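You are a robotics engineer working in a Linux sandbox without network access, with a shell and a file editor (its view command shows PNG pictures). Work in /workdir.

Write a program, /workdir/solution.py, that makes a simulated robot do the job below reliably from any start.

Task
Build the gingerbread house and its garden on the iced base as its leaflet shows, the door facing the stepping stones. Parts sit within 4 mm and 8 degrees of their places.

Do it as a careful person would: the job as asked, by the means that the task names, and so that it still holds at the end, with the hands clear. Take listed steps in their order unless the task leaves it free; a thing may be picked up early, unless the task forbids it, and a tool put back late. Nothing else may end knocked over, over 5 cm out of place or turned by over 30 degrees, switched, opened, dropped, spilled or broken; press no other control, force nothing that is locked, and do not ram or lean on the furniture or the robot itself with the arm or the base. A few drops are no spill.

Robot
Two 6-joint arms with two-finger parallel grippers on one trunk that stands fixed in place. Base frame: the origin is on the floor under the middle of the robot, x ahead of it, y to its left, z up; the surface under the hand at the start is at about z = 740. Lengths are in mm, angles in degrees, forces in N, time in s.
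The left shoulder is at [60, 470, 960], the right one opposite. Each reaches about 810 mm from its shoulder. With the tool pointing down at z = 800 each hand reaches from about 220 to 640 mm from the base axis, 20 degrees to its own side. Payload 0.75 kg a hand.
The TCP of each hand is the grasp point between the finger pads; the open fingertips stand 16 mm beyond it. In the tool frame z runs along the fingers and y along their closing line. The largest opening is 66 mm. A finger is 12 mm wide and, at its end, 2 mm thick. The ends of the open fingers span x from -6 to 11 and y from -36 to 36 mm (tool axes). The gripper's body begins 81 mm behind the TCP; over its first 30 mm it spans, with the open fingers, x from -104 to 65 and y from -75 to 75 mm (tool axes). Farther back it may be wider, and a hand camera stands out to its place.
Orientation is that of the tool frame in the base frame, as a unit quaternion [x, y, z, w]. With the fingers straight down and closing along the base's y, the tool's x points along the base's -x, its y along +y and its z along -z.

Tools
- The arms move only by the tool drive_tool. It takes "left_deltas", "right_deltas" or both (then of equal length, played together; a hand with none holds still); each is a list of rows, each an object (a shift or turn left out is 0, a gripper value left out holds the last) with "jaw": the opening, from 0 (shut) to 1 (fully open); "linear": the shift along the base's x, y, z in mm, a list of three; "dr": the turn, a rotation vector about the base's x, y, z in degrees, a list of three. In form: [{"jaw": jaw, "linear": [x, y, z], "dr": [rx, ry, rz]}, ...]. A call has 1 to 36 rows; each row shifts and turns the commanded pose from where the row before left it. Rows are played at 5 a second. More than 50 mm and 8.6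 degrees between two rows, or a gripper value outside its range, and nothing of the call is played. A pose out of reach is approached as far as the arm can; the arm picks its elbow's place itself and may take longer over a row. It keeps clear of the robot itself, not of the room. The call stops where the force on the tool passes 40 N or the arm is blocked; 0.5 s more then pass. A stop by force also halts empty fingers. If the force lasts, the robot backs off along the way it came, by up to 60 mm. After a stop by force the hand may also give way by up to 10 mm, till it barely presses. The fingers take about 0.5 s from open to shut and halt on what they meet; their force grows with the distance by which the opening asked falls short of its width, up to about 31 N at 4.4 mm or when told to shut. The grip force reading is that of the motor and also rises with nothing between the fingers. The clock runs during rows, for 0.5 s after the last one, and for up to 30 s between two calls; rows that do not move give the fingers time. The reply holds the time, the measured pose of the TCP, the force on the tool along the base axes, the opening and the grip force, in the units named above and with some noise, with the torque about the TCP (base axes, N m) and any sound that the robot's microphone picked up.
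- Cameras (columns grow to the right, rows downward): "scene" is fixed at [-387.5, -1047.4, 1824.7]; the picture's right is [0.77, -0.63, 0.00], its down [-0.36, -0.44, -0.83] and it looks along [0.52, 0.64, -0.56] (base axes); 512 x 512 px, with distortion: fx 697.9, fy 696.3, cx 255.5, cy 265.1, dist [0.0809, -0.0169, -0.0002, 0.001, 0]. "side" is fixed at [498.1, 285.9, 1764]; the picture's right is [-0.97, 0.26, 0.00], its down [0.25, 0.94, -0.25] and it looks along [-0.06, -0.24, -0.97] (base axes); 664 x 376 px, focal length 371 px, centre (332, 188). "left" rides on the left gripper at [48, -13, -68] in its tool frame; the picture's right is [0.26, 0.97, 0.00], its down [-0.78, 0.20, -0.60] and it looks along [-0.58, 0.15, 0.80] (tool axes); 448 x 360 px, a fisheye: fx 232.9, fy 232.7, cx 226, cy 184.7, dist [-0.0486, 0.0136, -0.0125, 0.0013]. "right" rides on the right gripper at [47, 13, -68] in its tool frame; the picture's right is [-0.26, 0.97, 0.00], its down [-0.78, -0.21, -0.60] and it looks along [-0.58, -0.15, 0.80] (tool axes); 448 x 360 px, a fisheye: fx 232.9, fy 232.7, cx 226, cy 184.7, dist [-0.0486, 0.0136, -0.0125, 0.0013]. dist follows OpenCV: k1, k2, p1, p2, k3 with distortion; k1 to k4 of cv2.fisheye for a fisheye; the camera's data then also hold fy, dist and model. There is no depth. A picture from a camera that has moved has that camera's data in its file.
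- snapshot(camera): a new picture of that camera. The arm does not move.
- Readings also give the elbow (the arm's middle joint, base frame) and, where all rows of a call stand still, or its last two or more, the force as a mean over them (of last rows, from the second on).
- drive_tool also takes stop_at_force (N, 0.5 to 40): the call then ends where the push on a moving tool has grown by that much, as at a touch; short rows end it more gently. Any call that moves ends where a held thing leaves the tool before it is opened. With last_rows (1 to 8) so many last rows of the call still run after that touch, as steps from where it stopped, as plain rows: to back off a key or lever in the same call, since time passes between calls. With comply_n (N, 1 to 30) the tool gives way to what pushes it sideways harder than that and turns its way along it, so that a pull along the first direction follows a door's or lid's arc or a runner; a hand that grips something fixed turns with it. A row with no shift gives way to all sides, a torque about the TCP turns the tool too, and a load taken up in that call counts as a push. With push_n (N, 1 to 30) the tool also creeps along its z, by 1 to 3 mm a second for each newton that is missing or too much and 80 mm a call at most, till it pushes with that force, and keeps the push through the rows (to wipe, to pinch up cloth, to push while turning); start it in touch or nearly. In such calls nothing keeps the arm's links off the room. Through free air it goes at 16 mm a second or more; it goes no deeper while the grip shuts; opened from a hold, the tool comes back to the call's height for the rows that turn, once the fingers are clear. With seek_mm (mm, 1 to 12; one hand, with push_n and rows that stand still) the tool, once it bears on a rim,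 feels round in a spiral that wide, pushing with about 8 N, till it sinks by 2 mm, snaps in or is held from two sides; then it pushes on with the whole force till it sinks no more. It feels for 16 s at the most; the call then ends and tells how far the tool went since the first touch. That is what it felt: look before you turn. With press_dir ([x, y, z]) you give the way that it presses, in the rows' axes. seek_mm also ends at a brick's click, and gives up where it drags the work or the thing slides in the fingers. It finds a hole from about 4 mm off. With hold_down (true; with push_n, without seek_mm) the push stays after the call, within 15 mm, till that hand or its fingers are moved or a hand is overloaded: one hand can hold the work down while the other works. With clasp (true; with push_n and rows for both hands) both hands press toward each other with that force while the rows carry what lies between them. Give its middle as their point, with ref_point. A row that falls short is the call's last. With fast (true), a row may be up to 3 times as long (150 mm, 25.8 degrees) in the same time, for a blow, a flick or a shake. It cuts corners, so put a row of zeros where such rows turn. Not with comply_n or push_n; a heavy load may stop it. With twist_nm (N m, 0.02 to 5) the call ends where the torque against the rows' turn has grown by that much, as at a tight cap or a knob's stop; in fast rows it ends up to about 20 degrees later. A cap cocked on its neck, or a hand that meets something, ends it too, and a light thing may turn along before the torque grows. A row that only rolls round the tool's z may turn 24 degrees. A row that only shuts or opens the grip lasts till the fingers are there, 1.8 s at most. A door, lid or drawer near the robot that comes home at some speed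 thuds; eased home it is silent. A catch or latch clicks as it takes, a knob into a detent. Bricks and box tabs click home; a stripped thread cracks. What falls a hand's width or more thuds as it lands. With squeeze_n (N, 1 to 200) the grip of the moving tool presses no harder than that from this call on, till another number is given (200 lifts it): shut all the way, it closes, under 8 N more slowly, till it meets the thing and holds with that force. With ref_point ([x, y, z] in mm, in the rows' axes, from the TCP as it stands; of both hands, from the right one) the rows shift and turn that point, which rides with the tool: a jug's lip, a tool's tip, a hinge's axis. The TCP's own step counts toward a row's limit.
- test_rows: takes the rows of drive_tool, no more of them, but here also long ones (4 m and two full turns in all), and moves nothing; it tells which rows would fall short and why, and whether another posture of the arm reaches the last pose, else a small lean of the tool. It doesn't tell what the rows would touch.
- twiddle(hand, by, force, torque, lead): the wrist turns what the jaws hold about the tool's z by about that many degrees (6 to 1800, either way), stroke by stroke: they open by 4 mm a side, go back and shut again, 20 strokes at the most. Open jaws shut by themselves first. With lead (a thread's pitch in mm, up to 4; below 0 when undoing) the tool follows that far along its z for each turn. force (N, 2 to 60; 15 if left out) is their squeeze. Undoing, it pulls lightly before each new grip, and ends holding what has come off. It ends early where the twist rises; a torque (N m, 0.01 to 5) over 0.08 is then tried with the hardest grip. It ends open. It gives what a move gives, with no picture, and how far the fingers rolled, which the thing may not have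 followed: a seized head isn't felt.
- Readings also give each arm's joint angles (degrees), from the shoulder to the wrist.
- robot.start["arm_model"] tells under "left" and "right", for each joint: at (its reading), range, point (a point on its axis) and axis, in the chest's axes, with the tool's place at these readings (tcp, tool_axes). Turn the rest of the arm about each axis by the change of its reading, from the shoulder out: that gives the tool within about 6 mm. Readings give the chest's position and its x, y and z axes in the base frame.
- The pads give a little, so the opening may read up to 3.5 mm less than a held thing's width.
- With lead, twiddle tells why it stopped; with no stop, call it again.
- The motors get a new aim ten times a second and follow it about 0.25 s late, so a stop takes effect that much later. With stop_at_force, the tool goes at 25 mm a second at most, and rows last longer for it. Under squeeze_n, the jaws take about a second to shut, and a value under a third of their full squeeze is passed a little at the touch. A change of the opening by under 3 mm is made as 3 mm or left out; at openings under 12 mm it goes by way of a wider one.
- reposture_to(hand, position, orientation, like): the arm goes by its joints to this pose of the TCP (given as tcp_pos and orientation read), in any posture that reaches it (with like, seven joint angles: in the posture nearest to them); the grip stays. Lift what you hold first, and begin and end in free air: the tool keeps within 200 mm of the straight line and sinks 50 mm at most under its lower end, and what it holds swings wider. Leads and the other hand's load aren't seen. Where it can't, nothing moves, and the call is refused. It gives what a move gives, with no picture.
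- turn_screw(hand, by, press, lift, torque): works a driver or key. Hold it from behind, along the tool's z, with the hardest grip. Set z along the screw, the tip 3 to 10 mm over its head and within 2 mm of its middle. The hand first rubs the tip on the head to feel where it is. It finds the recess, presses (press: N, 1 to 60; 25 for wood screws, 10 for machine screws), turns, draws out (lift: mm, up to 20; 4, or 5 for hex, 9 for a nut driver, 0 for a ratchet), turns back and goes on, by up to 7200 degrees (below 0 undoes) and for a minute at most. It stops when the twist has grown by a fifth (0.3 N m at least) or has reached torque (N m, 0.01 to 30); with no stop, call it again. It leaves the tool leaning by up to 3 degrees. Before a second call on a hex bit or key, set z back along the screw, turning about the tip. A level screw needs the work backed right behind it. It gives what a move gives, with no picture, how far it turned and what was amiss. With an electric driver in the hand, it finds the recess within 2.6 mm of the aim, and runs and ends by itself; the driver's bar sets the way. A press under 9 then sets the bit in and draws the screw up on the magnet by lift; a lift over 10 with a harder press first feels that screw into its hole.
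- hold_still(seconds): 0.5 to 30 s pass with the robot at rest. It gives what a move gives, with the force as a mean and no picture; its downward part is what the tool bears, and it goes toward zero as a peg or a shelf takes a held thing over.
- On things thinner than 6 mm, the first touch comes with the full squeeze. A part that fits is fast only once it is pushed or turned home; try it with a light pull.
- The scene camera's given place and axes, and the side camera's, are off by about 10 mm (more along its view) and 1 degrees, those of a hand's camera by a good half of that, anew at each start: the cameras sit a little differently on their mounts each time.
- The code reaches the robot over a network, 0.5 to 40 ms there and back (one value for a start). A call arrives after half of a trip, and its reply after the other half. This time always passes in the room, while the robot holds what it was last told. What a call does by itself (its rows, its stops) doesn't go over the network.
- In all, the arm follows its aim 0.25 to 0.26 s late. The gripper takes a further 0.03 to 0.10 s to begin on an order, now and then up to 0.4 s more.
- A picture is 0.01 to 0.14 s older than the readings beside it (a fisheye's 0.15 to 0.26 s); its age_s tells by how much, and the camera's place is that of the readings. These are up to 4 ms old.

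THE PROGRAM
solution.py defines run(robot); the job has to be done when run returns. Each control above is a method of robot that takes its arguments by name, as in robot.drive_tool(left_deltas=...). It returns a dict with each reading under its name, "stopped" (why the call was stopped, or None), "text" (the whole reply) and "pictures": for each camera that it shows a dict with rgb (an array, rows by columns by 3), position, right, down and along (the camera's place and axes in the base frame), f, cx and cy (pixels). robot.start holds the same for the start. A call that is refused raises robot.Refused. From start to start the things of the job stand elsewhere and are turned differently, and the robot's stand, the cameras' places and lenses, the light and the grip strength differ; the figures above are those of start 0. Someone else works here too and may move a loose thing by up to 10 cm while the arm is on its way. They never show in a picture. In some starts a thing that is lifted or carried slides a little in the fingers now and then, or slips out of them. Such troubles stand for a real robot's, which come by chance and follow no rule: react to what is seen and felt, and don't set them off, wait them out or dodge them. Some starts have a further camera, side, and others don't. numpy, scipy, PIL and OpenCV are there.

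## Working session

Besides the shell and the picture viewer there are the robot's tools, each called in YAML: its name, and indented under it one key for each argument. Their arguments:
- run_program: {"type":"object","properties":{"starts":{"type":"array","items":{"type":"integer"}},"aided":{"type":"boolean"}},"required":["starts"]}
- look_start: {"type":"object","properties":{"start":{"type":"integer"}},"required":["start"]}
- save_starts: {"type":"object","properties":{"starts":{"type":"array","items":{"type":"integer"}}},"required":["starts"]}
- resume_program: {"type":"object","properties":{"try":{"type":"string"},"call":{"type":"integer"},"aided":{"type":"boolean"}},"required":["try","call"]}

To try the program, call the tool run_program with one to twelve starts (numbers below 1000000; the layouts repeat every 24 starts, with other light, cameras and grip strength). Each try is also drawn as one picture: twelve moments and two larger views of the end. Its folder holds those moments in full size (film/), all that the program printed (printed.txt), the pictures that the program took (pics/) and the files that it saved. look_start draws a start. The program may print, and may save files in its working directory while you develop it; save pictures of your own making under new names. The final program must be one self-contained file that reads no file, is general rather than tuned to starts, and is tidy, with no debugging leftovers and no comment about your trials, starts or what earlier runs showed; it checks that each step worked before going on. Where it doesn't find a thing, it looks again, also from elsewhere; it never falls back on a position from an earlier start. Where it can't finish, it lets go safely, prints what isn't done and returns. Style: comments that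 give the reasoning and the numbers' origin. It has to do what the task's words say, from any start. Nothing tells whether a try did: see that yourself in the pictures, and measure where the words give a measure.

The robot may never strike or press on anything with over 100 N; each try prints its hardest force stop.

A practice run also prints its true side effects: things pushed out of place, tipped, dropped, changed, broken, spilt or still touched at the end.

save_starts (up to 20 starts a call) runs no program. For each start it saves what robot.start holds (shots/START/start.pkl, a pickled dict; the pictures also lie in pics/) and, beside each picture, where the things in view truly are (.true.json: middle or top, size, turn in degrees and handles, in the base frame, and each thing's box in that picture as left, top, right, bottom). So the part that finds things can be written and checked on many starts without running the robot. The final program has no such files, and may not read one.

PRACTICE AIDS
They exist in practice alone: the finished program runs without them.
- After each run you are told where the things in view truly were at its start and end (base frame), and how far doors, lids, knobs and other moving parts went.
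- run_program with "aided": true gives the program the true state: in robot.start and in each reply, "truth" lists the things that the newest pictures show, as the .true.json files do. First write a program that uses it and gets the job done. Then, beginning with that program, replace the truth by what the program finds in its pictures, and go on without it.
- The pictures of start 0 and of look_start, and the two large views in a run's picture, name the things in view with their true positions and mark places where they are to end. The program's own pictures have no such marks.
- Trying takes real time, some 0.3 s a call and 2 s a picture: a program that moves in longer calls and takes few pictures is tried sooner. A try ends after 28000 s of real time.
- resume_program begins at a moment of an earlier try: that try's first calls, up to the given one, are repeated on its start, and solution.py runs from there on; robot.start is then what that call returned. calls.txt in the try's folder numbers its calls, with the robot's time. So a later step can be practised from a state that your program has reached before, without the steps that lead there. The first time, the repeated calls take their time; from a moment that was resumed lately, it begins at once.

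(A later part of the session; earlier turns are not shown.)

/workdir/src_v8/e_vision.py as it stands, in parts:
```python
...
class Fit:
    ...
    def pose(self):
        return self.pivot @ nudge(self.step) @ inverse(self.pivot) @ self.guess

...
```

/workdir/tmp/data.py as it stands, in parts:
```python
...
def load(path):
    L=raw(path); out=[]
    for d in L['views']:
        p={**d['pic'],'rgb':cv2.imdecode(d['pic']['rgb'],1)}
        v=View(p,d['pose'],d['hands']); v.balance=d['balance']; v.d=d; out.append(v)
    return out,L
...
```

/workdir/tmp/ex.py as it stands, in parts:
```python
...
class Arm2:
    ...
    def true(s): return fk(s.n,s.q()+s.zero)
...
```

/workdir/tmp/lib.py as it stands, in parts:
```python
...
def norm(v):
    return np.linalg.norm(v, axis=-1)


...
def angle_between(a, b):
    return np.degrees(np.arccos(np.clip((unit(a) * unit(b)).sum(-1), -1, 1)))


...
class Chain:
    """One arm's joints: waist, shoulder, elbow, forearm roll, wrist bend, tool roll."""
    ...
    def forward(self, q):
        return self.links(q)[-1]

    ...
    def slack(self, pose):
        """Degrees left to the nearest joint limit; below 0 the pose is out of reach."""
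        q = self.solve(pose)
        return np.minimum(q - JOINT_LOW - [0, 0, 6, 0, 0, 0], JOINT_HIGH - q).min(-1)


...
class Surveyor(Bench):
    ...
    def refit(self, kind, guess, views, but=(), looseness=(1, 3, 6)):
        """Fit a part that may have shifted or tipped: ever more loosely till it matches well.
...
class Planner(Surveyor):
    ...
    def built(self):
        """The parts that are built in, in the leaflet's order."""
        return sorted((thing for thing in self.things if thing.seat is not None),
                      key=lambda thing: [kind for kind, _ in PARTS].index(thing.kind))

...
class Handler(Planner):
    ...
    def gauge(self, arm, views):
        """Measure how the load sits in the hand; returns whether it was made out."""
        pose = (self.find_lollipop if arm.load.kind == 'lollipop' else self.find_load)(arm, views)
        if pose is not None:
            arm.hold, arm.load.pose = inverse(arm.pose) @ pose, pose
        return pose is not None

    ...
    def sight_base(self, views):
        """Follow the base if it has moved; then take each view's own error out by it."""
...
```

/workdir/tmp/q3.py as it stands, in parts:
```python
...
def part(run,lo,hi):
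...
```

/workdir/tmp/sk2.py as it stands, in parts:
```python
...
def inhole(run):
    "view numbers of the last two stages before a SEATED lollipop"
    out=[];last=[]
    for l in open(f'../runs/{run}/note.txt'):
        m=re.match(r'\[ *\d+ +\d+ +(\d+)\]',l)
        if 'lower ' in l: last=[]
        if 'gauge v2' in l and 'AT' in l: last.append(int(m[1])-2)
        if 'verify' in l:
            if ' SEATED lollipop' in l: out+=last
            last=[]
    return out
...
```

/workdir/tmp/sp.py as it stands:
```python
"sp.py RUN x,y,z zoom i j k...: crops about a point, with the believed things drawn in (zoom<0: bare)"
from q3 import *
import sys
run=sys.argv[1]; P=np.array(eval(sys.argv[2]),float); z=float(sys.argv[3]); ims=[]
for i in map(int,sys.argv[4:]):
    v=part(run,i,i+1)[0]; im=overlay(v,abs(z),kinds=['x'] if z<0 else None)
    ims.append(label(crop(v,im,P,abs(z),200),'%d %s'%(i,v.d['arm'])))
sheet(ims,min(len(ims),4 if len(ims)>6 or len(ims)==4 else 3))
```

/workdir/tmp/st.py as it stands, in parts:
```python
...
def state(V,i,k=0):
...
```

View /workdir/tmp/a.png

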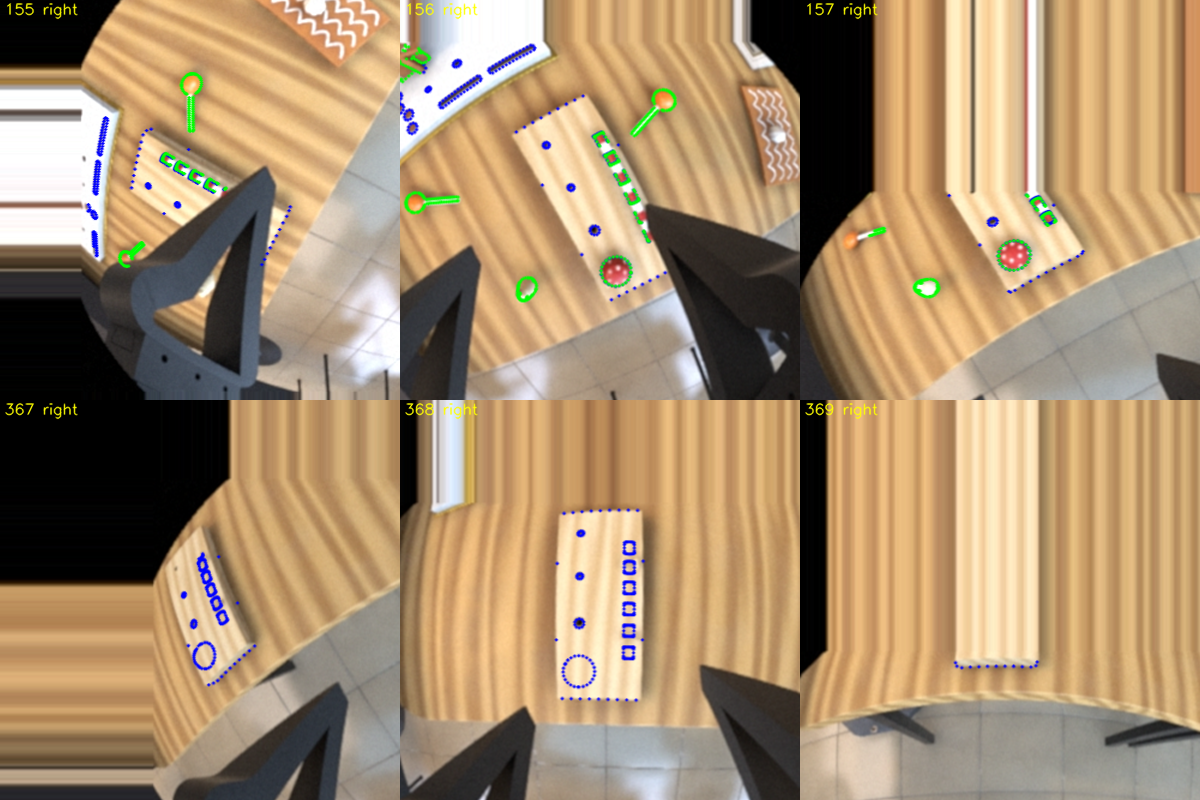

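```bash
cd /workdir/tmp; python3 - <<'E'
import json,glob
names={}
for f in glob.glob('/workdir/shots/*/pics/*.true.json')+glob.glob('/workdir/shots/*/*.true.json'):
    d=json.load(open(f)); d=d if isinstance(d,list) else d.get('things',d)
    for t in d:
        names.setdefault(t['name'],t)
print({k:(v.get('centre') or v.get('middle'),v.get('size')) for k,v in names.items()})
E
for d in ../runs/03[5-7]_*; do grep -E "inspect candy|confirm candy" $d/note.txt | sed -E 's/.*candy stick \[[^]]* ([0-9]+)\.\].*/\1/' | tr '\n' ','; grep -A3 "inspect candy" $d/note.txt | grep -E "pregrasp|closed" | sed -E 's/ +/ /g' | cut -d']' -f2,3 | tr '\n' ' ' | cut -c1-140; echo; done | grep -v '^$' | head -32
```

```text
{'iced base': ([449.0, 77.0, 749.0], [268.0, 200.0, 18.0]), 'side wall': ([467.0, 318.0, 775.0], [108.0, 7.0, 60.0]), 'footed tree half': ([384.0, 361.0, 779.0], [52.0, 6.0, 67.0]), 'pointed tree half': ([386.0, 271.0, 782.0], [52.0, 6.0, 74.0]), 'door gable': ([590.0, 321.0, 791.0], [135.0, 7.0, 90.0]), 'window gable': ([549.0, 320.0, 791.0], [135.0, 7.0, 90.0]), 'chocolate fence': ([342.0, 381.0, 764.0], [50.0, 6.0, 38.0]), 'lollipop': ([361.0, -136.0, 747.0], [23.0, 23.0, 63.0]), 'roof panel': ([554.0, -166.0, 755.0], [73.0, 120.0, 31.0])}
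760,
760,
762,
761,
762,762, pregrasp m0.82 n140 [-0.1 -0.7 0.4 -0.9 -0.1 0.1]  closed 7.8/9 force 16.1 [ 0.2 0.4 -1.1 -0.1 0.1 0.1] 
762,762, pregrasp m0.83 n128 [-0.5 0.2 0.3 -0.2 0. -0.1]  closed 8.0/9 force 13.7 [ 0.6 -0.6 0.1 0.2 0.1 -0.2] 
762,763, pregrasp m0.80 n140 [-0.2 -0.3 0.3 -0.4 -0. -0.1]  closed 7.8/9 force 19.3 [ 0.7 0.3 0.4 -0.1 0.1 -0.1] 
763,763, pregrasp m0.81 n139 [-0.2 -0.4 0.6 -0.5 -0.1 -0. ]  closed 8.0/9 force 12.0 [ 0. -0.2 -0.4 0.1 -0. 0. ] 
765,764, pregrasp m0.82 n128 [ 0.1 -0.2 0.3 -0.3 0. -0. ]  closed 7.8/9 force 13.5 [ 0.3 0.4 0.3 -0.2 0.2 -0. ] 
762,763, pregrasp m0.81 n140 [-0.6 -0.6 0.4 -0.3 -0. -0. ]  closed 8.2/9 force 11.9 [-0.4 -0.2 -0.5 -0.2 -0.1 0.1] 
764,764, pregrasp m0.81 n139 [ 0. 0.2 0.2 0.3 0.1 -0.1]  closed 8.3/9 force 6.5 [ 0.2 -0.2 -0.5 0. 0. -0. ] 
763,762, pregrasp m0.81 n129 [ 0.1 -0. 0.3 -0.3 -0.1 0.1]  closed 8.4/9 force 6.0 [ 0.4 -0.7 0.7 0.2 -0. 0. ] 
763,762, pregrasp m0.81 n129 [-0.1 0.1 0.6 -0.4 -0. 0.1]  closed 7.7/9 force 17.5 [ 0.4 0.5 -1.9 -0.2 0.2 -0. ] 
762,762, pregrasp m0.81 n139 [-0.9 -0.9 1.4 0.7 0.1 -0. ]  closed 8.2/9 force 4.3 [ 0.1 0.5 0.4 -0.1 -0. 0. ] 
763,762, pregrasp m0.81 n139 [-0.1 -0.9 0.5 -1. -0.1 -0.1]  closed 7.8/9 force 15.3 [-0.1 0.2 0.7 0. -0.1 0.1] 
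762,761, pregrasp m0.76 n135 [ 1.1 0.3 0.3 1.1 -0.5 0.3]  closed 8.2/9 force 8.0 [ 0.1 -0.5 -0.8 0.1 0.1 0.2] 
762,763, pregrasp m0.81 n128 [-1.2 -0.6 0.8 -0.7 -0.1 -0.1]  closed 7.8/9 force 19.0 [ 0.1 1. -0.5 -0.1 0. 0.2] 
762,762, pregrasp m0.81 n139 [-0.4 -0.1 0.4 -0.5 0. 0.1]  closed 7.7/9 force 20.9 [-0.6 -0.4 0.3 0.1 0.1 -0. ] 
758,
764,763, pregrasp m0.81 n140 [-0.1 -0. 0.2 -0.9 0. 0. ]  closed 7.8/9 force 20.9 [ 0.6 -0.1 -0.4 -0.1 0.1 -0.1] 
763,763, pregrasp m0.79 n129 [-0.3 -0.2 0.3 -0.2 0. 0. ]  closed 7.8/9 force 19.3 [-0.2 -0.4 0.4 0.1 -0. -0. ] 
762,763, pregrasp m0.81 n129 [-0.9 -0.5 0.3 -0. 0. 0.1]  closed 7.9/9 force 14.6 [-1. 0. 1.2 0.1 0. 0.3] 
762,763, pregrasp m0.83 n139 [ 0.2 -0.7 0.3 -0.3 -0. -0. ]  closed 7.8/9 force 15.1 [-0.4 0.4 -0.9 -0.3 0. 0.2] 
760,760,
763,763, pregrasp m0.83 n139 [-0.4 0.3 0.5 1.1 0.4 -0. ]  closed 8.3/9 force 6.0 [-0.4 -0.2 -1.3 0.1 -0. -0.1] 
764,763, pregrasp m0.75 n133 [ 0. 0.3 0.1 0.8 -0. 0.1]  closed 7.9/9 force 16.3 [-0.5 -0.2 0.8 0.1 -0.2 -0. ] 
```

```bash
cd /workdir/tmp; python3 - <<'E'
from q3 import *
L=raw('037_start155'); M=L['moves']; ch={n:S.Chain(n) for n in('left','right')}
for j,m in enumerate(M[:190]):
    P,A=ch[m[0]].forward(m[2]),ch[m[0]].forward(m[3])
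    if P[2,3]<790 and 380<P[0,3]<700 and abs(P[1,3])<150: print(j,m[0],P[:3,3].round(1),'tilt',angle_between(P[:3,2],-Z).round(),'err',(A-P)[:3,3].round(1),'slack',ch[m[0]].slack(P).round())
for i in (38,45,52,59,66):
    v=L['views'][i]; print(i,v['arm'],[ (t['centre'],t['yaw']) for t in v['truth'] if 'base' in t['name']],[p[:3,3].round(1) for k,p,_,_ in v['things'] if k=='base'])
E
python3 sp.py 037_start155 470,-40,758 2 38 45 66; grep -h -c "drag" ../runs/03[67]_*/note.txt | tr '\n' ' '
```

```text
57 left [481.6   8.6 779.9] tilt 45.0 err [ 0.   1.3 -0.5] slack 16.0
58 left [481.6   8.6 779.9] tilt 45.0 err [ 0.2 -0.3  0.1] slack 16.0
59 left [481.6   8.6 761.9] tilt 45.0 err [ 2.  -1.2  9. ] slack 13.0
70 left [483.4   9.2 779.8] tilt 45.0 err [-0.8  1.  -0.3] slack 15.0
71 left [483.4   9.2 779.8] tilt 45.0 err [ 0.7  0.1 -0.3] slack 15.0
72 left [483.4   9.2 761.8] tilt 45.0 err [ 1.4 -0.7  8.7] slack 13.0
83 left [484.1   9.  779.9] tilt 45.0 err [-0.7  1.1 -1.6] slack 15.0
84 left [484.1   9.  779.9] tilt 45.0 err [ 0.   0.2 -0.3] slack 15.0
85 left [484.1   9.  761.9] tilt 45.0 err [ 1.6 -1.3  8.4] slack 13.0
95 right [485.4  -9.8 778.3] tilt 30.0 err [ 0.3 -0.9  0.5] slack 12.0
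96 right [485.4  -9.8 760.3] tilt 30.0 err [3.  1.5 8. ] slack 10.0
107 right [485.8  -9.2 778.1] tilt 30.0 err [ 0.8 -1.5 -0.1] slack 12.0
108 right [485.8  -9.2 778.1] tilt 30.0 err [ 0.2 -0.2  1.4] slack 12.0
109 right [485.8  -9.2 760.1] tilt 30.0 err [0.7 1.  5. ] slack 10.0
38 left [([556.0, -12.0, 749.0], 2.0)] [array([558.9, -13.7, 739.4])]
45 left [([557.0, -13.0, 749.0], 2.0)] [array([560.5, -13.3, 739.3])]
52 left [([558.0, -13.0, 749.0], 2.0)] [array([561.1, -13.4, 739.5])]
59 right [([559.0, -14.0, 749.0], 2.0)] [array([562.2, -13.8, 739.5])]
66 right [([560.0, -14.0, 749.0], 2.0)] [array([562.5, -13.6, 739.3])]
1 1 3 1 2 1 1 3 1 1 1 1 2 1 0 1 2 2 2 2 1 5 
```

View /workdir/tmp/a.png

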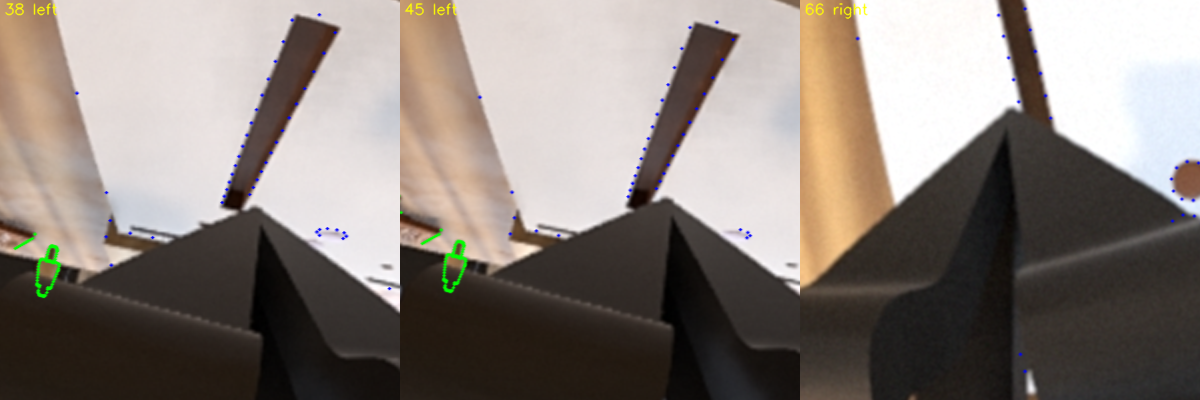

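```bash
cd /workdir/tmp; grep -n -E "TROUBLE|UNSEATED|STOP|take_stock|drag|put_down" ../runs/037_start144/note.txt | cut -c1-150 | sed -E 's/ +/ /g'; awk '/pick True loll/{on=1} /inspect cap/{on=0} on' ../runs/037_start144/note.txt | grep -v -E "aim|verify SEATED [^l]|sight_base|follow" | sed -E 's/^\[ *[0-9]+ +([0-9]+) +([0-9]+)\]/v\2/; s/ +/ /g; s/try[0-9] m([0-9.]+) n[0-9]+ \[[^]]*\]/m\1/; s/gauge v//' | cut -c1-100 | paste - - | head -64
```

```text
13:[ 832 356 44] drag base [353. 48. 749.] [-140. 0. -0.]
114:[1581 823 128] put_down [ 535. -188. 740.]
120:[1620 859 132] STOP stopped in row 6 (right hand): the held thing left the tool; the commanded pose is now the measured one
121:[1621 860 132] step TROUBLE the right hand has lost its load [('step', 2801), ('build_in', 2766), ('seat', 2494), ('travel', 1281), ('follow', 10
132:[1721 948 148] take_stock missing []
209:[2363 1252 205] sight_base TROUBLE the base is no longer where it was [('sight_base', 2414)]
223:[2551 1332 219] take_stock missing []
294:[3191 1631 273] put_down [618. 2. 751.]
375:[3717 1838 327] step TROUBLE the lollipop does not go in [('step', 2801), ('build_in', 2766), ('seat', 2522)]
392:[3895 1926 340] take_stock missing []
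394:[3961 1955 341] put_down [280. 215. 751.]
446:[4360 2126 376] put_down [278. 193. 751.]
468:[4548 2221 392] STOP stopped in row 8 (right hand): the held thing left the tool; the commanded pose is now the measured one
469:[4549 2222 392] pick TROUBLE the right hand has lost its load [('pick', 2293), ('lift', 2280), ('glide', 1102), ('follow', 1089), ('play', 1068), 
489:[4712 2332 410] take_stock missing []
496:[4822 2390 414] put_down [297. -98. 751.]
v272 pick True lollipop [ 387. -203. 798.] right tilt 11 gap 20.2 slack 43	v273 1 m1.00 sc [0.56] turn 2 
v273 put_down [618. 2. 751.]	v274 inspect lollipop [635. 11. 747.]m1.00 n90 [-0.4 -0.5 0. -0.1 0.7 -0.2]
v275 pregrasp m0.67 n94 [ 0.8 1.5 -0. 0.3 -1.5 -1.6]	v275 closed 20.6/23 force 4.3 [-2.1 0.1 -0.4 0.1 -0.5 -0.1]
v276 1 m0.72 sc [0.39] turn 1 	v276 pick True lollipop [635. 13. 764.] left tilt 47 gap 20.6 slack 3
v277 1 m0.97 sc [0.33] turn 0 	v279 2 m0.94 sc [0.45 0.26] turn 2 
v279 lower lollipop left tilt 61 slack 33	v281 2 m1.00 sc [0.46 0.2 ] turn 13 TIP [-7.3 -8.2 10.6] lean 13
v283 2 m0.97 sc [0.48 0.15] turn 13 	v283 lower lollipop left tilt 62 slack 32
v285 2 m0.97 sc [0.48 0.19] turn 11 TIP [-6.9 -7.5 10.8] lean 11	v287 2 m0.97 sc [0.49 0.27] turn 9 
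v287 lower lollipop left tilt 62 slack 31	v289 2 m0.97 sc [0.42 0.15] turn 12 TIP [-6.8 -7.7 13.5] lean 12
v291 2 m0.89 sc [0.45 0.2 ] turn 11 	v291 lower lollipop left tilt 64 slack 28
v293 2 m0.97 sc [0.49 0.19] turn 11 TIP [-6.8 -8. 11. ] lean 11	v295 2 m0.93 sc [0.5 0.2] turn 11 
v295 lower lollipop left tilt 65 slack 27	v297 2 m1.00 sc [0.5 0.17] turn 11 TIP [-6.9 -7.8 10.2] lean 11
v299 2 m1.00 sc [0.49 0.22] turn 10 	v299 lower lollipop left tilt 65 slack 25
v301 2 m0.97 sc [0.57 0.02] turn 2 TIP [-0.3 0.3 12.3] lean 2	v303 2 m0.97 sc [0.57 0.02] turn 4 TIP [ 0.2 0.2 12.1] lean 3
v305 2 m0.96 sc [0.46 0.25] turn 3 	v305 lower lollipop left tilt 67 slack 22
v307 2 m1.00 sc [0.54 0.15] turn 9 TIP [-6.4 -7.5 9.5] lean 9	v309 2 m0.88 sc [0.43 0.25] turn 8 
v309 lower lollipop left tilt 67 slack 23	v311 2 m1.00 sc [0.49 0.15] turn 14 TIP [-7. -8.7 13.2] lean 13
v313 2 m0.95 sc [0.41 0.19] turn 15 	v313 lower lollipop left tilt 68 slack 20
v315 2 m0.93 sc [0.51 0.19] turn 14 TIP [-7.1 -8. 12.2] lean 14	v317 2 m1.00 sc [0.43 0.26] turn 9 
v317 lower lollipop left tilt 67 slack 23	v319 2 m0.89 sc [0.55 0.16] turn 10 TIP [-6.5 -7.4 12.2] lean 9
v321 2 m0.95 sc [0.46 0.22] turn 10 	v321 lower lollipop left tilt 71 slack 17
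v323 2 m0.93 sc [ 0.6 -0. ] turn 3 TIP [ 0.3 -2. 12.7] lean 3	v325 2 m0.89 sc [0.42 0.23] turn 2 
v325 lower lollipop left tilt 70 slack 18	v327 2 m0.96 sc [0.56 0.13] turn 10 TIP [-6.6 -6.7 11.7] lean 10
v327 step TROUBLE the lollipop does not go in [('step', 2801), ('build_in', 2766), ('seat', 2522)]	v340 review done
v340 take_stock missing []	v341 1 m0.95 sc [0.66] turn 8 
v341 put_down [280. 215. 751.]	v342 inspect lollipop [259. 214. 747.]m1.00 n85 [-0.7 1.4 0. 1. -2.2 -0.6]
v343 pregrasp m0.98 n87 [ 0.2 -0.3 0. -1. 1.6 -0.2]	v343 closed 20.6/23 force 4.3 [-0. -0.2 0.1 -0.1 0.1 0.2]
v344 1 m1.00 sc [0.64] turn 0 	v344 pick True lollipop [260. 213. 770.] left tilt 19 gap 20.6 slack 43
v345 1 m0.86 sc [0.43] turn 3 	v347 2 m0.74 sc [0.47 0.39] turn 7 
v347 lower lollipop left tilt 58 slack 30	v349 2 m0.83 sc [0.54 0.2 ] turn 12 TIP [-10.3 -6.3 10.6] lean 12
v351 2 m0.85 sc [0.54 0.1 ] turn 15 	v351 lower lollipop left tilt 64 slack 29
v353 2 m0.87 sc [0.5 0.2] turn 14 TIP [-10.9 -5.6 10.1] lean 14	v355 2 m0.85 sc [0.55 0.19] turn 11 
v355 lower lollipop left tilt 62 slack 33	v357 2 m0.81 sc [0.59 0.07] turn 4 TIP [-2.4 -0.9 13.1] lean 3
v359 2 m0.92 sc [0.6 0.21] turn 4 	v359 lower lollipop left tilt 66 slack 27
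v361 2 m0.81 sc [0.49 0.37] turn 28 TIP [21.6 15.7 20. ] lean 28	v363 2 m0.94 sc [0.58 0.32] turn 30 
v363 lower lollipop left tilt 66 slack 28	v365 2 m0.88 sc [0.45 0.38] turn 40 TIP [27.6 17.1 22. ] lean 40
v367 2 m0.90 sc [0.57 0.27] turn 40 	v367 lower lollipop left tilt 67 slack 27
v369 2 m0.91 sc [0.5 0.33] turn 28 TIP [23.4 15.3 19.3] lean 28	v371 2 m0.87 sc [0.59 0.29] turn 31 
v371 lower lollipop left tilt 69 slack 28	v373 2 m0.92 sc [0.56 0.21] turn 12 TIP [-10.8 -5.8 10.1] lean 12
v375 2 m0.81 sc [0.6 0.18] turn 11 	v376 1 m0.77 sc [0.53] turn 0 
v376 put_down [278. 193. 751.]	v377 inspect lollipop [285. 211. 746.]m0.98 n86 [ 0.2 -0.2 0.1 -5.9 0.1 -0.7]
v378 pregrasp m1.00 n74 [ 0.1 -0.1 0. 4.9 -2.5 0.2]	v378 closed 20.8/23 force 4.7 [-0.5 -0.7 0.3 -0. -0. -0. ]
v379 1 m0.96 sc [0.58] turn 0 	v379 pick True lollipop [285. 211. 768.] left tilt 20 gap 20.8 slack 42
v380 1 m0.95 sc [0.46] turn 1 	v382 2 m0.91 sc [0.58 0.46] turn 4 
v382 lower lollipop left tilt 59 slack 33	v384 2 m0.89 sc [0.56 0.39] turn 1 TIP [-0.7 -1.3 9.2] lean 1
v386 2 m0.83 sc [0.57 0.37] turn 1 TIP [-0.9 -1. 6.1] lean 1	v388 2 m0.78 sc [0.57 0.44] turn 2 TIP [-1.4 0.2 -0.5] lean 2
v390 verify SEATED lollipop [439. 104. 775.]m0.75 n140 [-0.1 3.9 -0.8 -4.6 -0.8 -0.2]	v391 inspect lollipop [ 546. -282. 745.]m0.80 n79 [ 0.3 0.9 -0. -1.4 -3.3 1.9]
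v392 pregrasp m0.69 n81 [-1. 0.3 -0. 1.9 3.2 -2.6]	v392 closed 21.0/23 force 3.8 [ 0.1 -0.1 -0.5 0.3 -0. 0.2]
v392 STOP stopped in row 8 (right hand): the held thing left the tool; the commanded pose is now the	v406 verify SEATED lollipop [438. 104. 775.]m0.69 n200 [ 0.6 2.9 -0.8 -1.4 1. 0.3]
v409 review done	v410 confirm lollipop [ 543. -267. 746.] 0.7 True m0.97 n84 [-0.4 0.9 -0. -2.1 -3.1 0.2] 1
v410 take_stock missing []	v411 inspect lollipop [ 543. -267. 744.]m0.81 n77 [ 0.2 0.5 -0. -1.2 -3.6 3.1]
v412 pregrasp m1.00 n79 [-1.3 -0.8 -0. 3.5 4.9 -5.9]	v412 closed 21.3/23 force 4.1 [-0.6 0.6 -0.3 -0.1 -0.2 -0.2]
v413 1 m1.00 sc [0.63] turn 1 	v413 pick True lollipop [ 543. -264. 765.] right tilt 14 gap 21.3 slack 27
v414 1 m0.92 sc [0.53] turn 0 	v414 put_down [297. -98. 751.]
v415 inspect lollipop [ 313. -114. 746.]m1.00 n73 [ 3.1 -1.2 0. 3.8 0.6 -1.2]	v416 pregrasp m0.83 n86 [ 1. 0.5 -0. -0.1 -0.6 0.1]
v416 closed 21.0/23 force 4.0 [-0.2 -0. 0. -0.1 -0.1 -0.1]	v417 1 m0.96 sc [0.62] turn 3 
v417 pick True lollipop [ 313. -112. 764.] left tilt 16 gap 21.0 slack 11	v418 1 m0.81 sc [0.44] turn 1 
v420 2 m0.86 sc [0.62 0.33] turn 3 	v420 lower lollipop left tilt 63 slack 30
v422 2 m0.96 sc [0.54 0.25] turn 1 TIP [ 1.1 -0.6 9.6] lean 1	v424 2 m0.88 sc [0.43 0.25] turn 1 TIP [-0.5 0.2 5.4] lean 1
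v426 2 m0.89 sc [0.52 0.19] turn 2 TIP [-0.4 0.9 0. ] lean 1	v428 verify SEATED lollipop [352. 100. 775.]m0.56 n128 [ 1.7 4.1 -0.5 0.8 -0.1 -0.1]
```

```bash
cd /workdir/tmp; python3 sp.py 037_start144 441,106,785 -3 277 278 279 280 347 348 359 360
```

```text
(no output)
```

View /workdir/tmp/a.png

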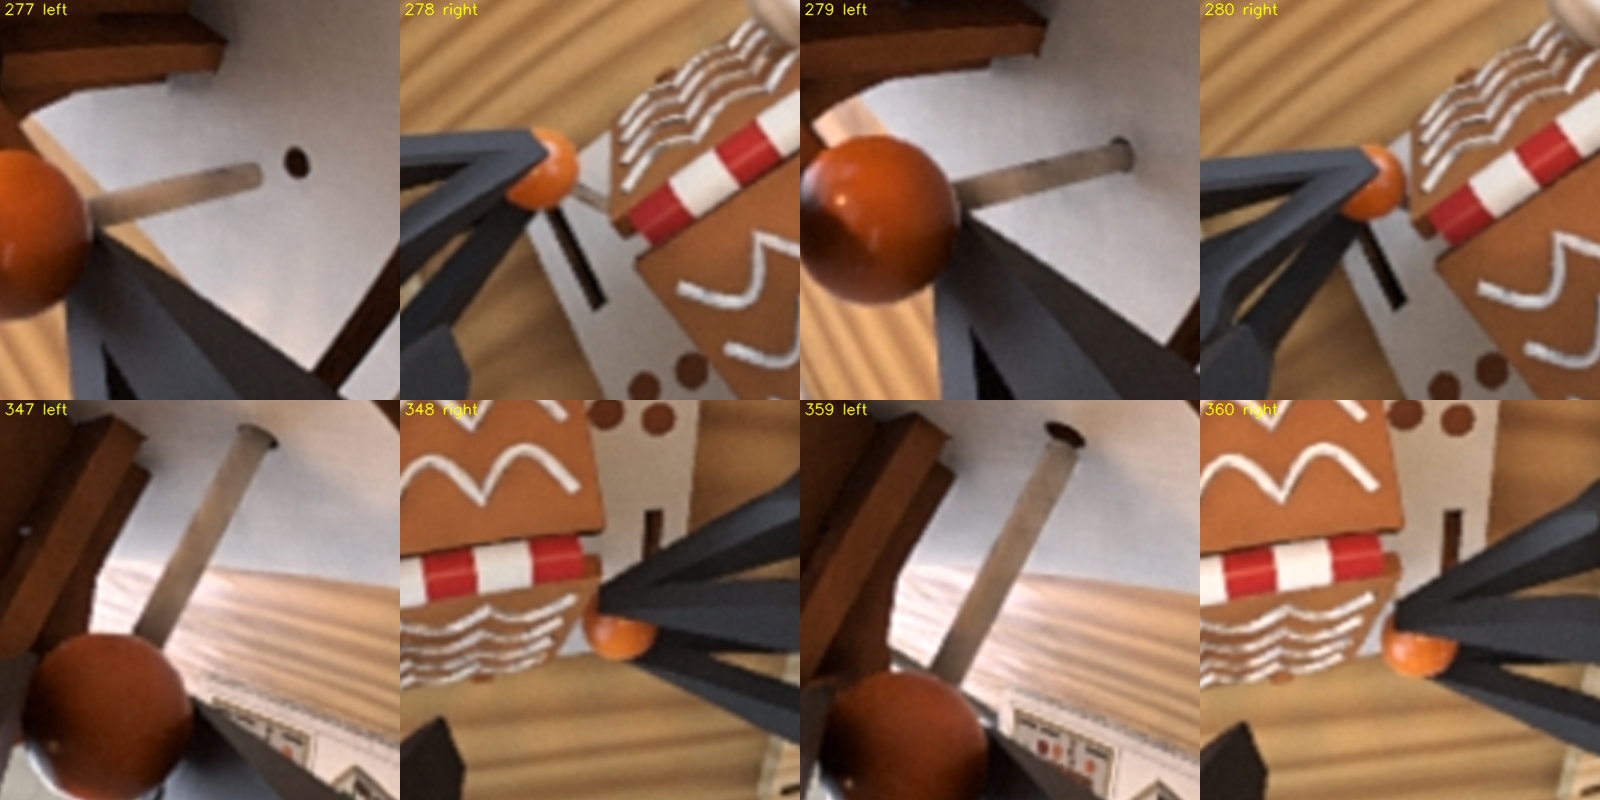

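```bash
cd /workdir/tmp; for r in 036_start135 036_start141; do awk '/lower loll/{on=1} /inspect cap/{on=0} on' ../runs/$r/note.txt | grep -E "TIP|lower|put_down|UNSEAT" | sed -E 's/^\[ *[0-9]+ +([0-9]+) +([0-9]+)\]/v\2/; s/ +/ /g; s/try[0-9] m([0-9.]+) n[0-9]+ \[[^]]*\]//; s/gauge v2//; s/lower lollipop//; s/slack.*//; s/lean.*//' | cut -c1-80 | paste - - - | head -12; echo; done; sed -n '/^def in_sight/,/^class Trace/p' ../src/e_vision.py; sed -n '/    def shows/,/^$/p;/    def frames/,/^$/p' ../src/e_vision.py
```

```text
v256  left tilt 64 	v258   sc [0.61 0.58] turn 1 TIP [1. 0.6 6.8] 	v260   sc [0.58 0.61] turn 2 TIP [-0.9 0.7 4.2] 
v262   sc [0.62 0.65] turn 2 TIP [-0.1 0.8 -0.4] 	v270  right tilt 42 	v272   sc [0.44 0.32] turn 3 TIP [-0.3 0.7 5.4] 
v274   sc [0.5 0.29] turn 2 TIP [0.1 2.1 5.8] 	v276  right tilt 41 	v278   sc [0.49 0.39] turn 2 TIP [ 0.7 1.6 13.3] 
v280  right tilt 39 	v282   sc [0.51 0.38] turn 1 TIP [-0.1 -1. 10.6] 	v284   sc [0.41 0.37] turn 1 TIP [ 0.5 0.4 10. ] 
v286  right tilt 39 	v288   sc [0.47 0.42] turn 1 TIP [ 2.6 -0.1 14.5] 	v290  right tilt 38 
v292   sc [0.49 0.27] turn 3 TIP [-0. 0. 4.5] 	v294   sc [0.51 0.3 ] turn 5 TIP [0.9 2. 6.8] 	v297 put_down [ 528. -409. 751.]
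v304  right tilt 42 	v306   sc [0.49 0.34] turn 2 TIP [-0.1 0.6 12.4] 	v308  right tilt 40 
v310   sc [0.49 0.28] turn 5 TIP [-0.1 2.5 6.5] 	v312  right tilt 40 	v314   sc [0.5 0.39] turn 0 TIP [ 0.9 0. 14.4] 
v316  right tilt 41 	v318   sc [0.47 0.31] turn 2 TIP [0.6 0.4 7.9] 	v320  right tilt 40 
v322   sc [0.47 0.28] turn 5 TIP [0.3 0.1 4.6] 	v324  right tilt 41 	v326   sc [0.46 0.4 ] turn 1 TIP [ 0.4 -0.8 7.7] 
v328   sc [0.49 0.34] turn 1 TIP [0. 0.2 5.1] 	v330   sc [0.45 0.29] turn 1 TIP [0.8 1.3 0.2] 	

v262  right tilt 41 	v264   sc [0.3 0.31] turn 2 TIP [-0.5 0.6 10.1] 	v266   sc [0.35 0.31] turn 1 TIP [ 0.8 -0. 3.6] 
v268   sc [0.26 0.32] turn 1 TIP [ 1.3 -0.3 0.3] 	v276  right tilt 41 	v278   sc [0.4 0.37] turn 1 TIP [ 0.6 -2.2 14.5] 
v280  right tilt 42 	v282   sc [0.41 0.44] turn 2 TIP [ 1.5 -0.6 13.7] 	v284  right tilt 39 
v286   sc [0.45 0.4 ] turn 3 TIP [ 0.6 0.8 13.8] 	v288  right tilt 39 	v290   sc [0.41 0.39] turn 5 TIP [ 0.8 -6.6 15. ] 
v292  right tilt 48 	v294   sc [0.39 0.38] turn 4 TIP [ 2.3 0.1 14. ] 	v296  right tilt 43 
v298   sc [0.34 0.4 ] turn 4 TIP [ 0.5 0.8 11. ] 	v300  right tilt 45 	v302   sc [0.4 0.39] turn 5 TIP [ 3.4 -1.1 14.4] 
v304  right tilt 44 	v306   sc [0.39 0.38] turn 4 TIP [-0.7 1.4 14. ] 	v308  right tilt 45 
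v310  UNSEEN  sc [0.34 0.4 ] turn 4 TIP [-1.4 -2. 9.9] 	v312  right tilt 46 	v314   sc [0.46 0.36] turn 5 TIP [ 3.9 0. 14.7] 
v317 put_down [ 317. -136. 751.]	v323  right tilt 36 	v325   sc [0.36 0.37] turn 5 TIP [ 1.1 2.8 14.3] 
v327  right tilt 33 	v329   sc [0.33 0.38] turn 2 TIP [-0.6 -1.1 9.4] 	v331   sc [0.3 0.35] turn 2 TIP [0.4 0.2 5.7] 
v333   sc [0.24 0.42] turn 3 TIP [-0.8 -1.1 -0.6] 		

def in_sight(eye, points, balls, things):
    """Which points the eye sees past the balls (the arms) and the things."""
    reach = norm(eye - points)
    way = (eye - points) / reach[:, None]
    centres = balls[:, :3] - eye
    depth = np.clip(-way @ centres.T, 0, reach[:, None])
    miss = (centres ** 2).sum(1) + depth * (depth + 2 * way @ centres.T)
    free = (miss > (balls[:, 3] + 1) ** 2).all(1)
    steps = np.r_[span(1.5, 30, 1.5), span(34, 150, 4)]   # finer than the thinnest plate
    for thing in things:
        nearest, size = np.clip(((thing.centre - points) * way).sum(1), 0, reach), norm(thing.size)
        rays = np.flatnonzero(free & (norm(points + nearest[:, None] * way - thing.centre) < size))
        if len(rays):
            gone = np.minimum(np.maximum(nearest[rays, None] - size, 0) + steps, reach[rays, None])
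            marched = points[rays, None] + way[rays, None] * gone[..., None]
            free[rays] = (thing.distance(marched, 0.5) > -0.3).all(1)
    return free


def sample(image, pixels):
    pixels = np.float32(pixels)
    return cv2.remap(image, pixels[..., 0], pixels[..., 1], cv2.INTER_LINEAR,
                     borderMode=cv2.BORDER_REPLICATE)


def showing(edges, eye):
    """The edge samples that face an eye: their points, the ways out across them, their courses."""
    points, first, second, bevel = np.split(edges, (3, 6, 9), axis=1)
    sight = unit(eye - points)
    a, b = (first * sight).sum(1, keepdims=True), (second * sight).sum(1, keepdims=True)
    out = unit(np.sign(a) * (a * second - b * first))
    keep = np.where(bevel == PAINTED, a > 0.3, a * b < 0)[:, 0]
    cut = np.minimum(*((normal * out).sum(1, keepdims=True) for normal in (first, second)))
    points = points - np.maximum(bevel, 0) * cut * out
    return points[keep], out[keep], unit(np.cross(out, sight))[keep]


class Trace:
    def frames(self, points):
        """Which points fall within the picture, a few pixels from its border."""
        pixels = self.project(points)
        return ((angle_between(points - self.eye, self.pose[:3, 2]) < self.FIELD)
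                & (pixels > 4).all(-1) & (pixels < np.array(self.rgb.shape[1::-1]) - 5).all(-1))

    def shows(self, points, things=()):
        return self.frames(points) & in_sight(self.eye, points, self.hands, things)
```

```bash
cd /workdir/tmp; cat > p3.py <<'E'
"pointed tree against footed tree at the hover: by the base, and by the footed tree's own fit"
from q3 import *
import sys
def builder(run,i,k):
    V=part(run,i-3,i+1); V0=part(run,28,40)
    b=state(V0+V,len(V0)+2,k); return b,V[1:3]
R=[]
for run in sorted(glob.glob('/workdir/runs/03[67]_*'))[int(sys.argv[1])::2]:
    run=run.split('/')[-1]
    for l in open(f'/workdir/runs/{run}/note.txt'):
        if 'lower pointed' not in l: continue
        i=int(l[1:].split(']')[0].split()[2]); b,W=builder(run,i,int(run[-3:]))
        arm=[a for a in b.arms if a.load][0]
        if W[0].d['arm']!=arm.name: continue
        try: b.sight_base(W)
        except Trouble: continue
        b.gauge(arm,W); foot=min([t for t in b.built() if t.kind=='footed tree'],key=lambda t:norm(t.centre-arm.load.centre))
        f=b.refit(foot.kind,foot.pose,W,[foot],[1]); tr=W[0].d['truth']+W[1].d['truth']
        T=[min([np.array(t['centre']) for t in tr if n in t['name']],key=lambda c:norm(c-p)) for n,p in(('pointed',arm.load.centre),('footed',foot.centre))]
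        if norm(T[1]-foot.centre)>12 or norm(T[0]-arm.load.centre)>12: continue
        M=b.base.pose[:3,:3]; true=(T[0]-T[1])@M
        old,new=((arm.load.centre-c)@M-true for c in(foot.centre,f.thing.centre))
        R.append(np.r_[old[:2],new[:2],f.match,f.count])
        if max(np.abs(R[-1][:4]))>2: print(run[-3:],i,R[-1].round(1))
R=np.array(R); print(len(R),'rms',np.sqrt((R[:,:4]**2).mean(0)).round(2),'match',np.percentile(R[:,4],[5,25,50]).round(2),'count',np.percentile(R[:,5],[5,25,50]))
E
export OMP_NUM_THREADS=1 OPENBLAS_NUM_THREADS=1; (python3 p3.py 0 > f1.txt 2>&1 & python3 p3.py 1 > f2.txt 2>&1; wait); cat f1.txt f2.txt; sed -n '/^class View/,/    def project/p;/    def likeness/,/^def in_sight/p' ../src/e_vision.py
```

```text
136 206 [ -2.1   0.9  -1.5   0.    0.6 121. ]
146 182 [ -5.4  -0.8  -0.1  -1.    0.6 124. ]
146 188 [ -7.2  -0.4  -1.5  -0.1   0.6 152. ]
146 194 [ -7.9  -0.4  -0.   -0.5   0.7 146. ]
146 200 [ -5.1   0.6  -2.5   1.    0.6 136. ]
146 206 [ -6.8  -0.1  -1.6   0.5   0.7 127. ]
146 212 [ -6.7  -0.7  -0.6  -0.7   0.7 138. ]
31 rms [3.04 0.83 0.9  0.53] match [0.59 0.65 0.72] count [103.  115.5 119. ]
137 176 [ -0.1   0.   -6.5  -0.4   0.8 108. ]
141 236 [  2.2   1.9   1.5   0.9   0.8 146. ]
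145 202 [ -0.5   1.9  -3.1   1.5   0.6 104. ]
28 rms [0.74 0.94 1.48 0.5 ] match [0.64 0.7  0.73] count [106.05 113.75 128.  ]
class View:
    """One picture of a hand camera, with the camera's pose (x right, y down, z along)."""
    FIELD = 57.0   # degrees off the axis at which the fisheye's round picture ends

    def __init__(self, picture, pose, hands):
        self.rgb, self.pose, self.hands = np.float32(picture['rgb']), pose, hands
        self.focal = np.array([picture['f'], picture['fy']])
        self.middle = np.array([picture['cx'], picture['cy']])
        self.lens = [*picture['dist'][3::-1], 1.0]
        self.balance = np.ones(3, np.float32)
        self.maps = {}
        self.heeded = None   # else 0 for the pixels that are to be left out, 1 for the others

    @property
    def eye(self):
        return self.pose[:3, 3]

    def project(self, points):
    def likeness(self, colour):
        """How much each pixel looks like that colour, from 0 to 1."""
        if 'tints' not in self.maps:
            self.maps['tints'] = self.tints()
        if colour not in self.maps:
            limits = np.float32(COLOURS[colour])
            worst = (self.maps['tints'] @ limits[:, :3].T + limits[:, 3]).min(-1)
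            self.maps[colour] = np.clip(worst + 0.5, 0, 1)
        return self.maps[colour]

    def slope(self, colour, blur):
        """The gradient of the blurred likeness, scaled to 1 across a clean edge.

        For a FICKLE colour any change counts: this gives its gradient's xx, 2 xy and yy.
        """
        image = np.log(self.rgb + 20) if colour in FICKLE else self.likeness(colour)
        heeded = 1.0 if self.heeded is None else cv2.merge([self.heeded] * (image.size // self.heeded.size))
        smooth = cv2.GaussianBlur(image * heeded, (0, 0), blur)
        if self.heeded is not None:
            smooth /= cv2.GaussianBlur(heeded, (0, 0), blur) + 1e-3
        x, y = (heeded * cv2.Sobel(smooth, -1, k, 1 - k, ksize=1, scale=1.25 * np.hypot(blur, 1))
                for k in (1, 0))
        if colour not in FICKLE:
            return cv2.merge([x, y])
        products = cv2.merge([(x * x).sum(-1), 2 * (x * y).sum(-1), (y * y).sum(-1)])
        size = np.sqrt(products[..., :1] + products[..., 2:]) + 1e-6
        return products / size / (size + 0.4)


def in_sight(eye, points, balls, things):
```

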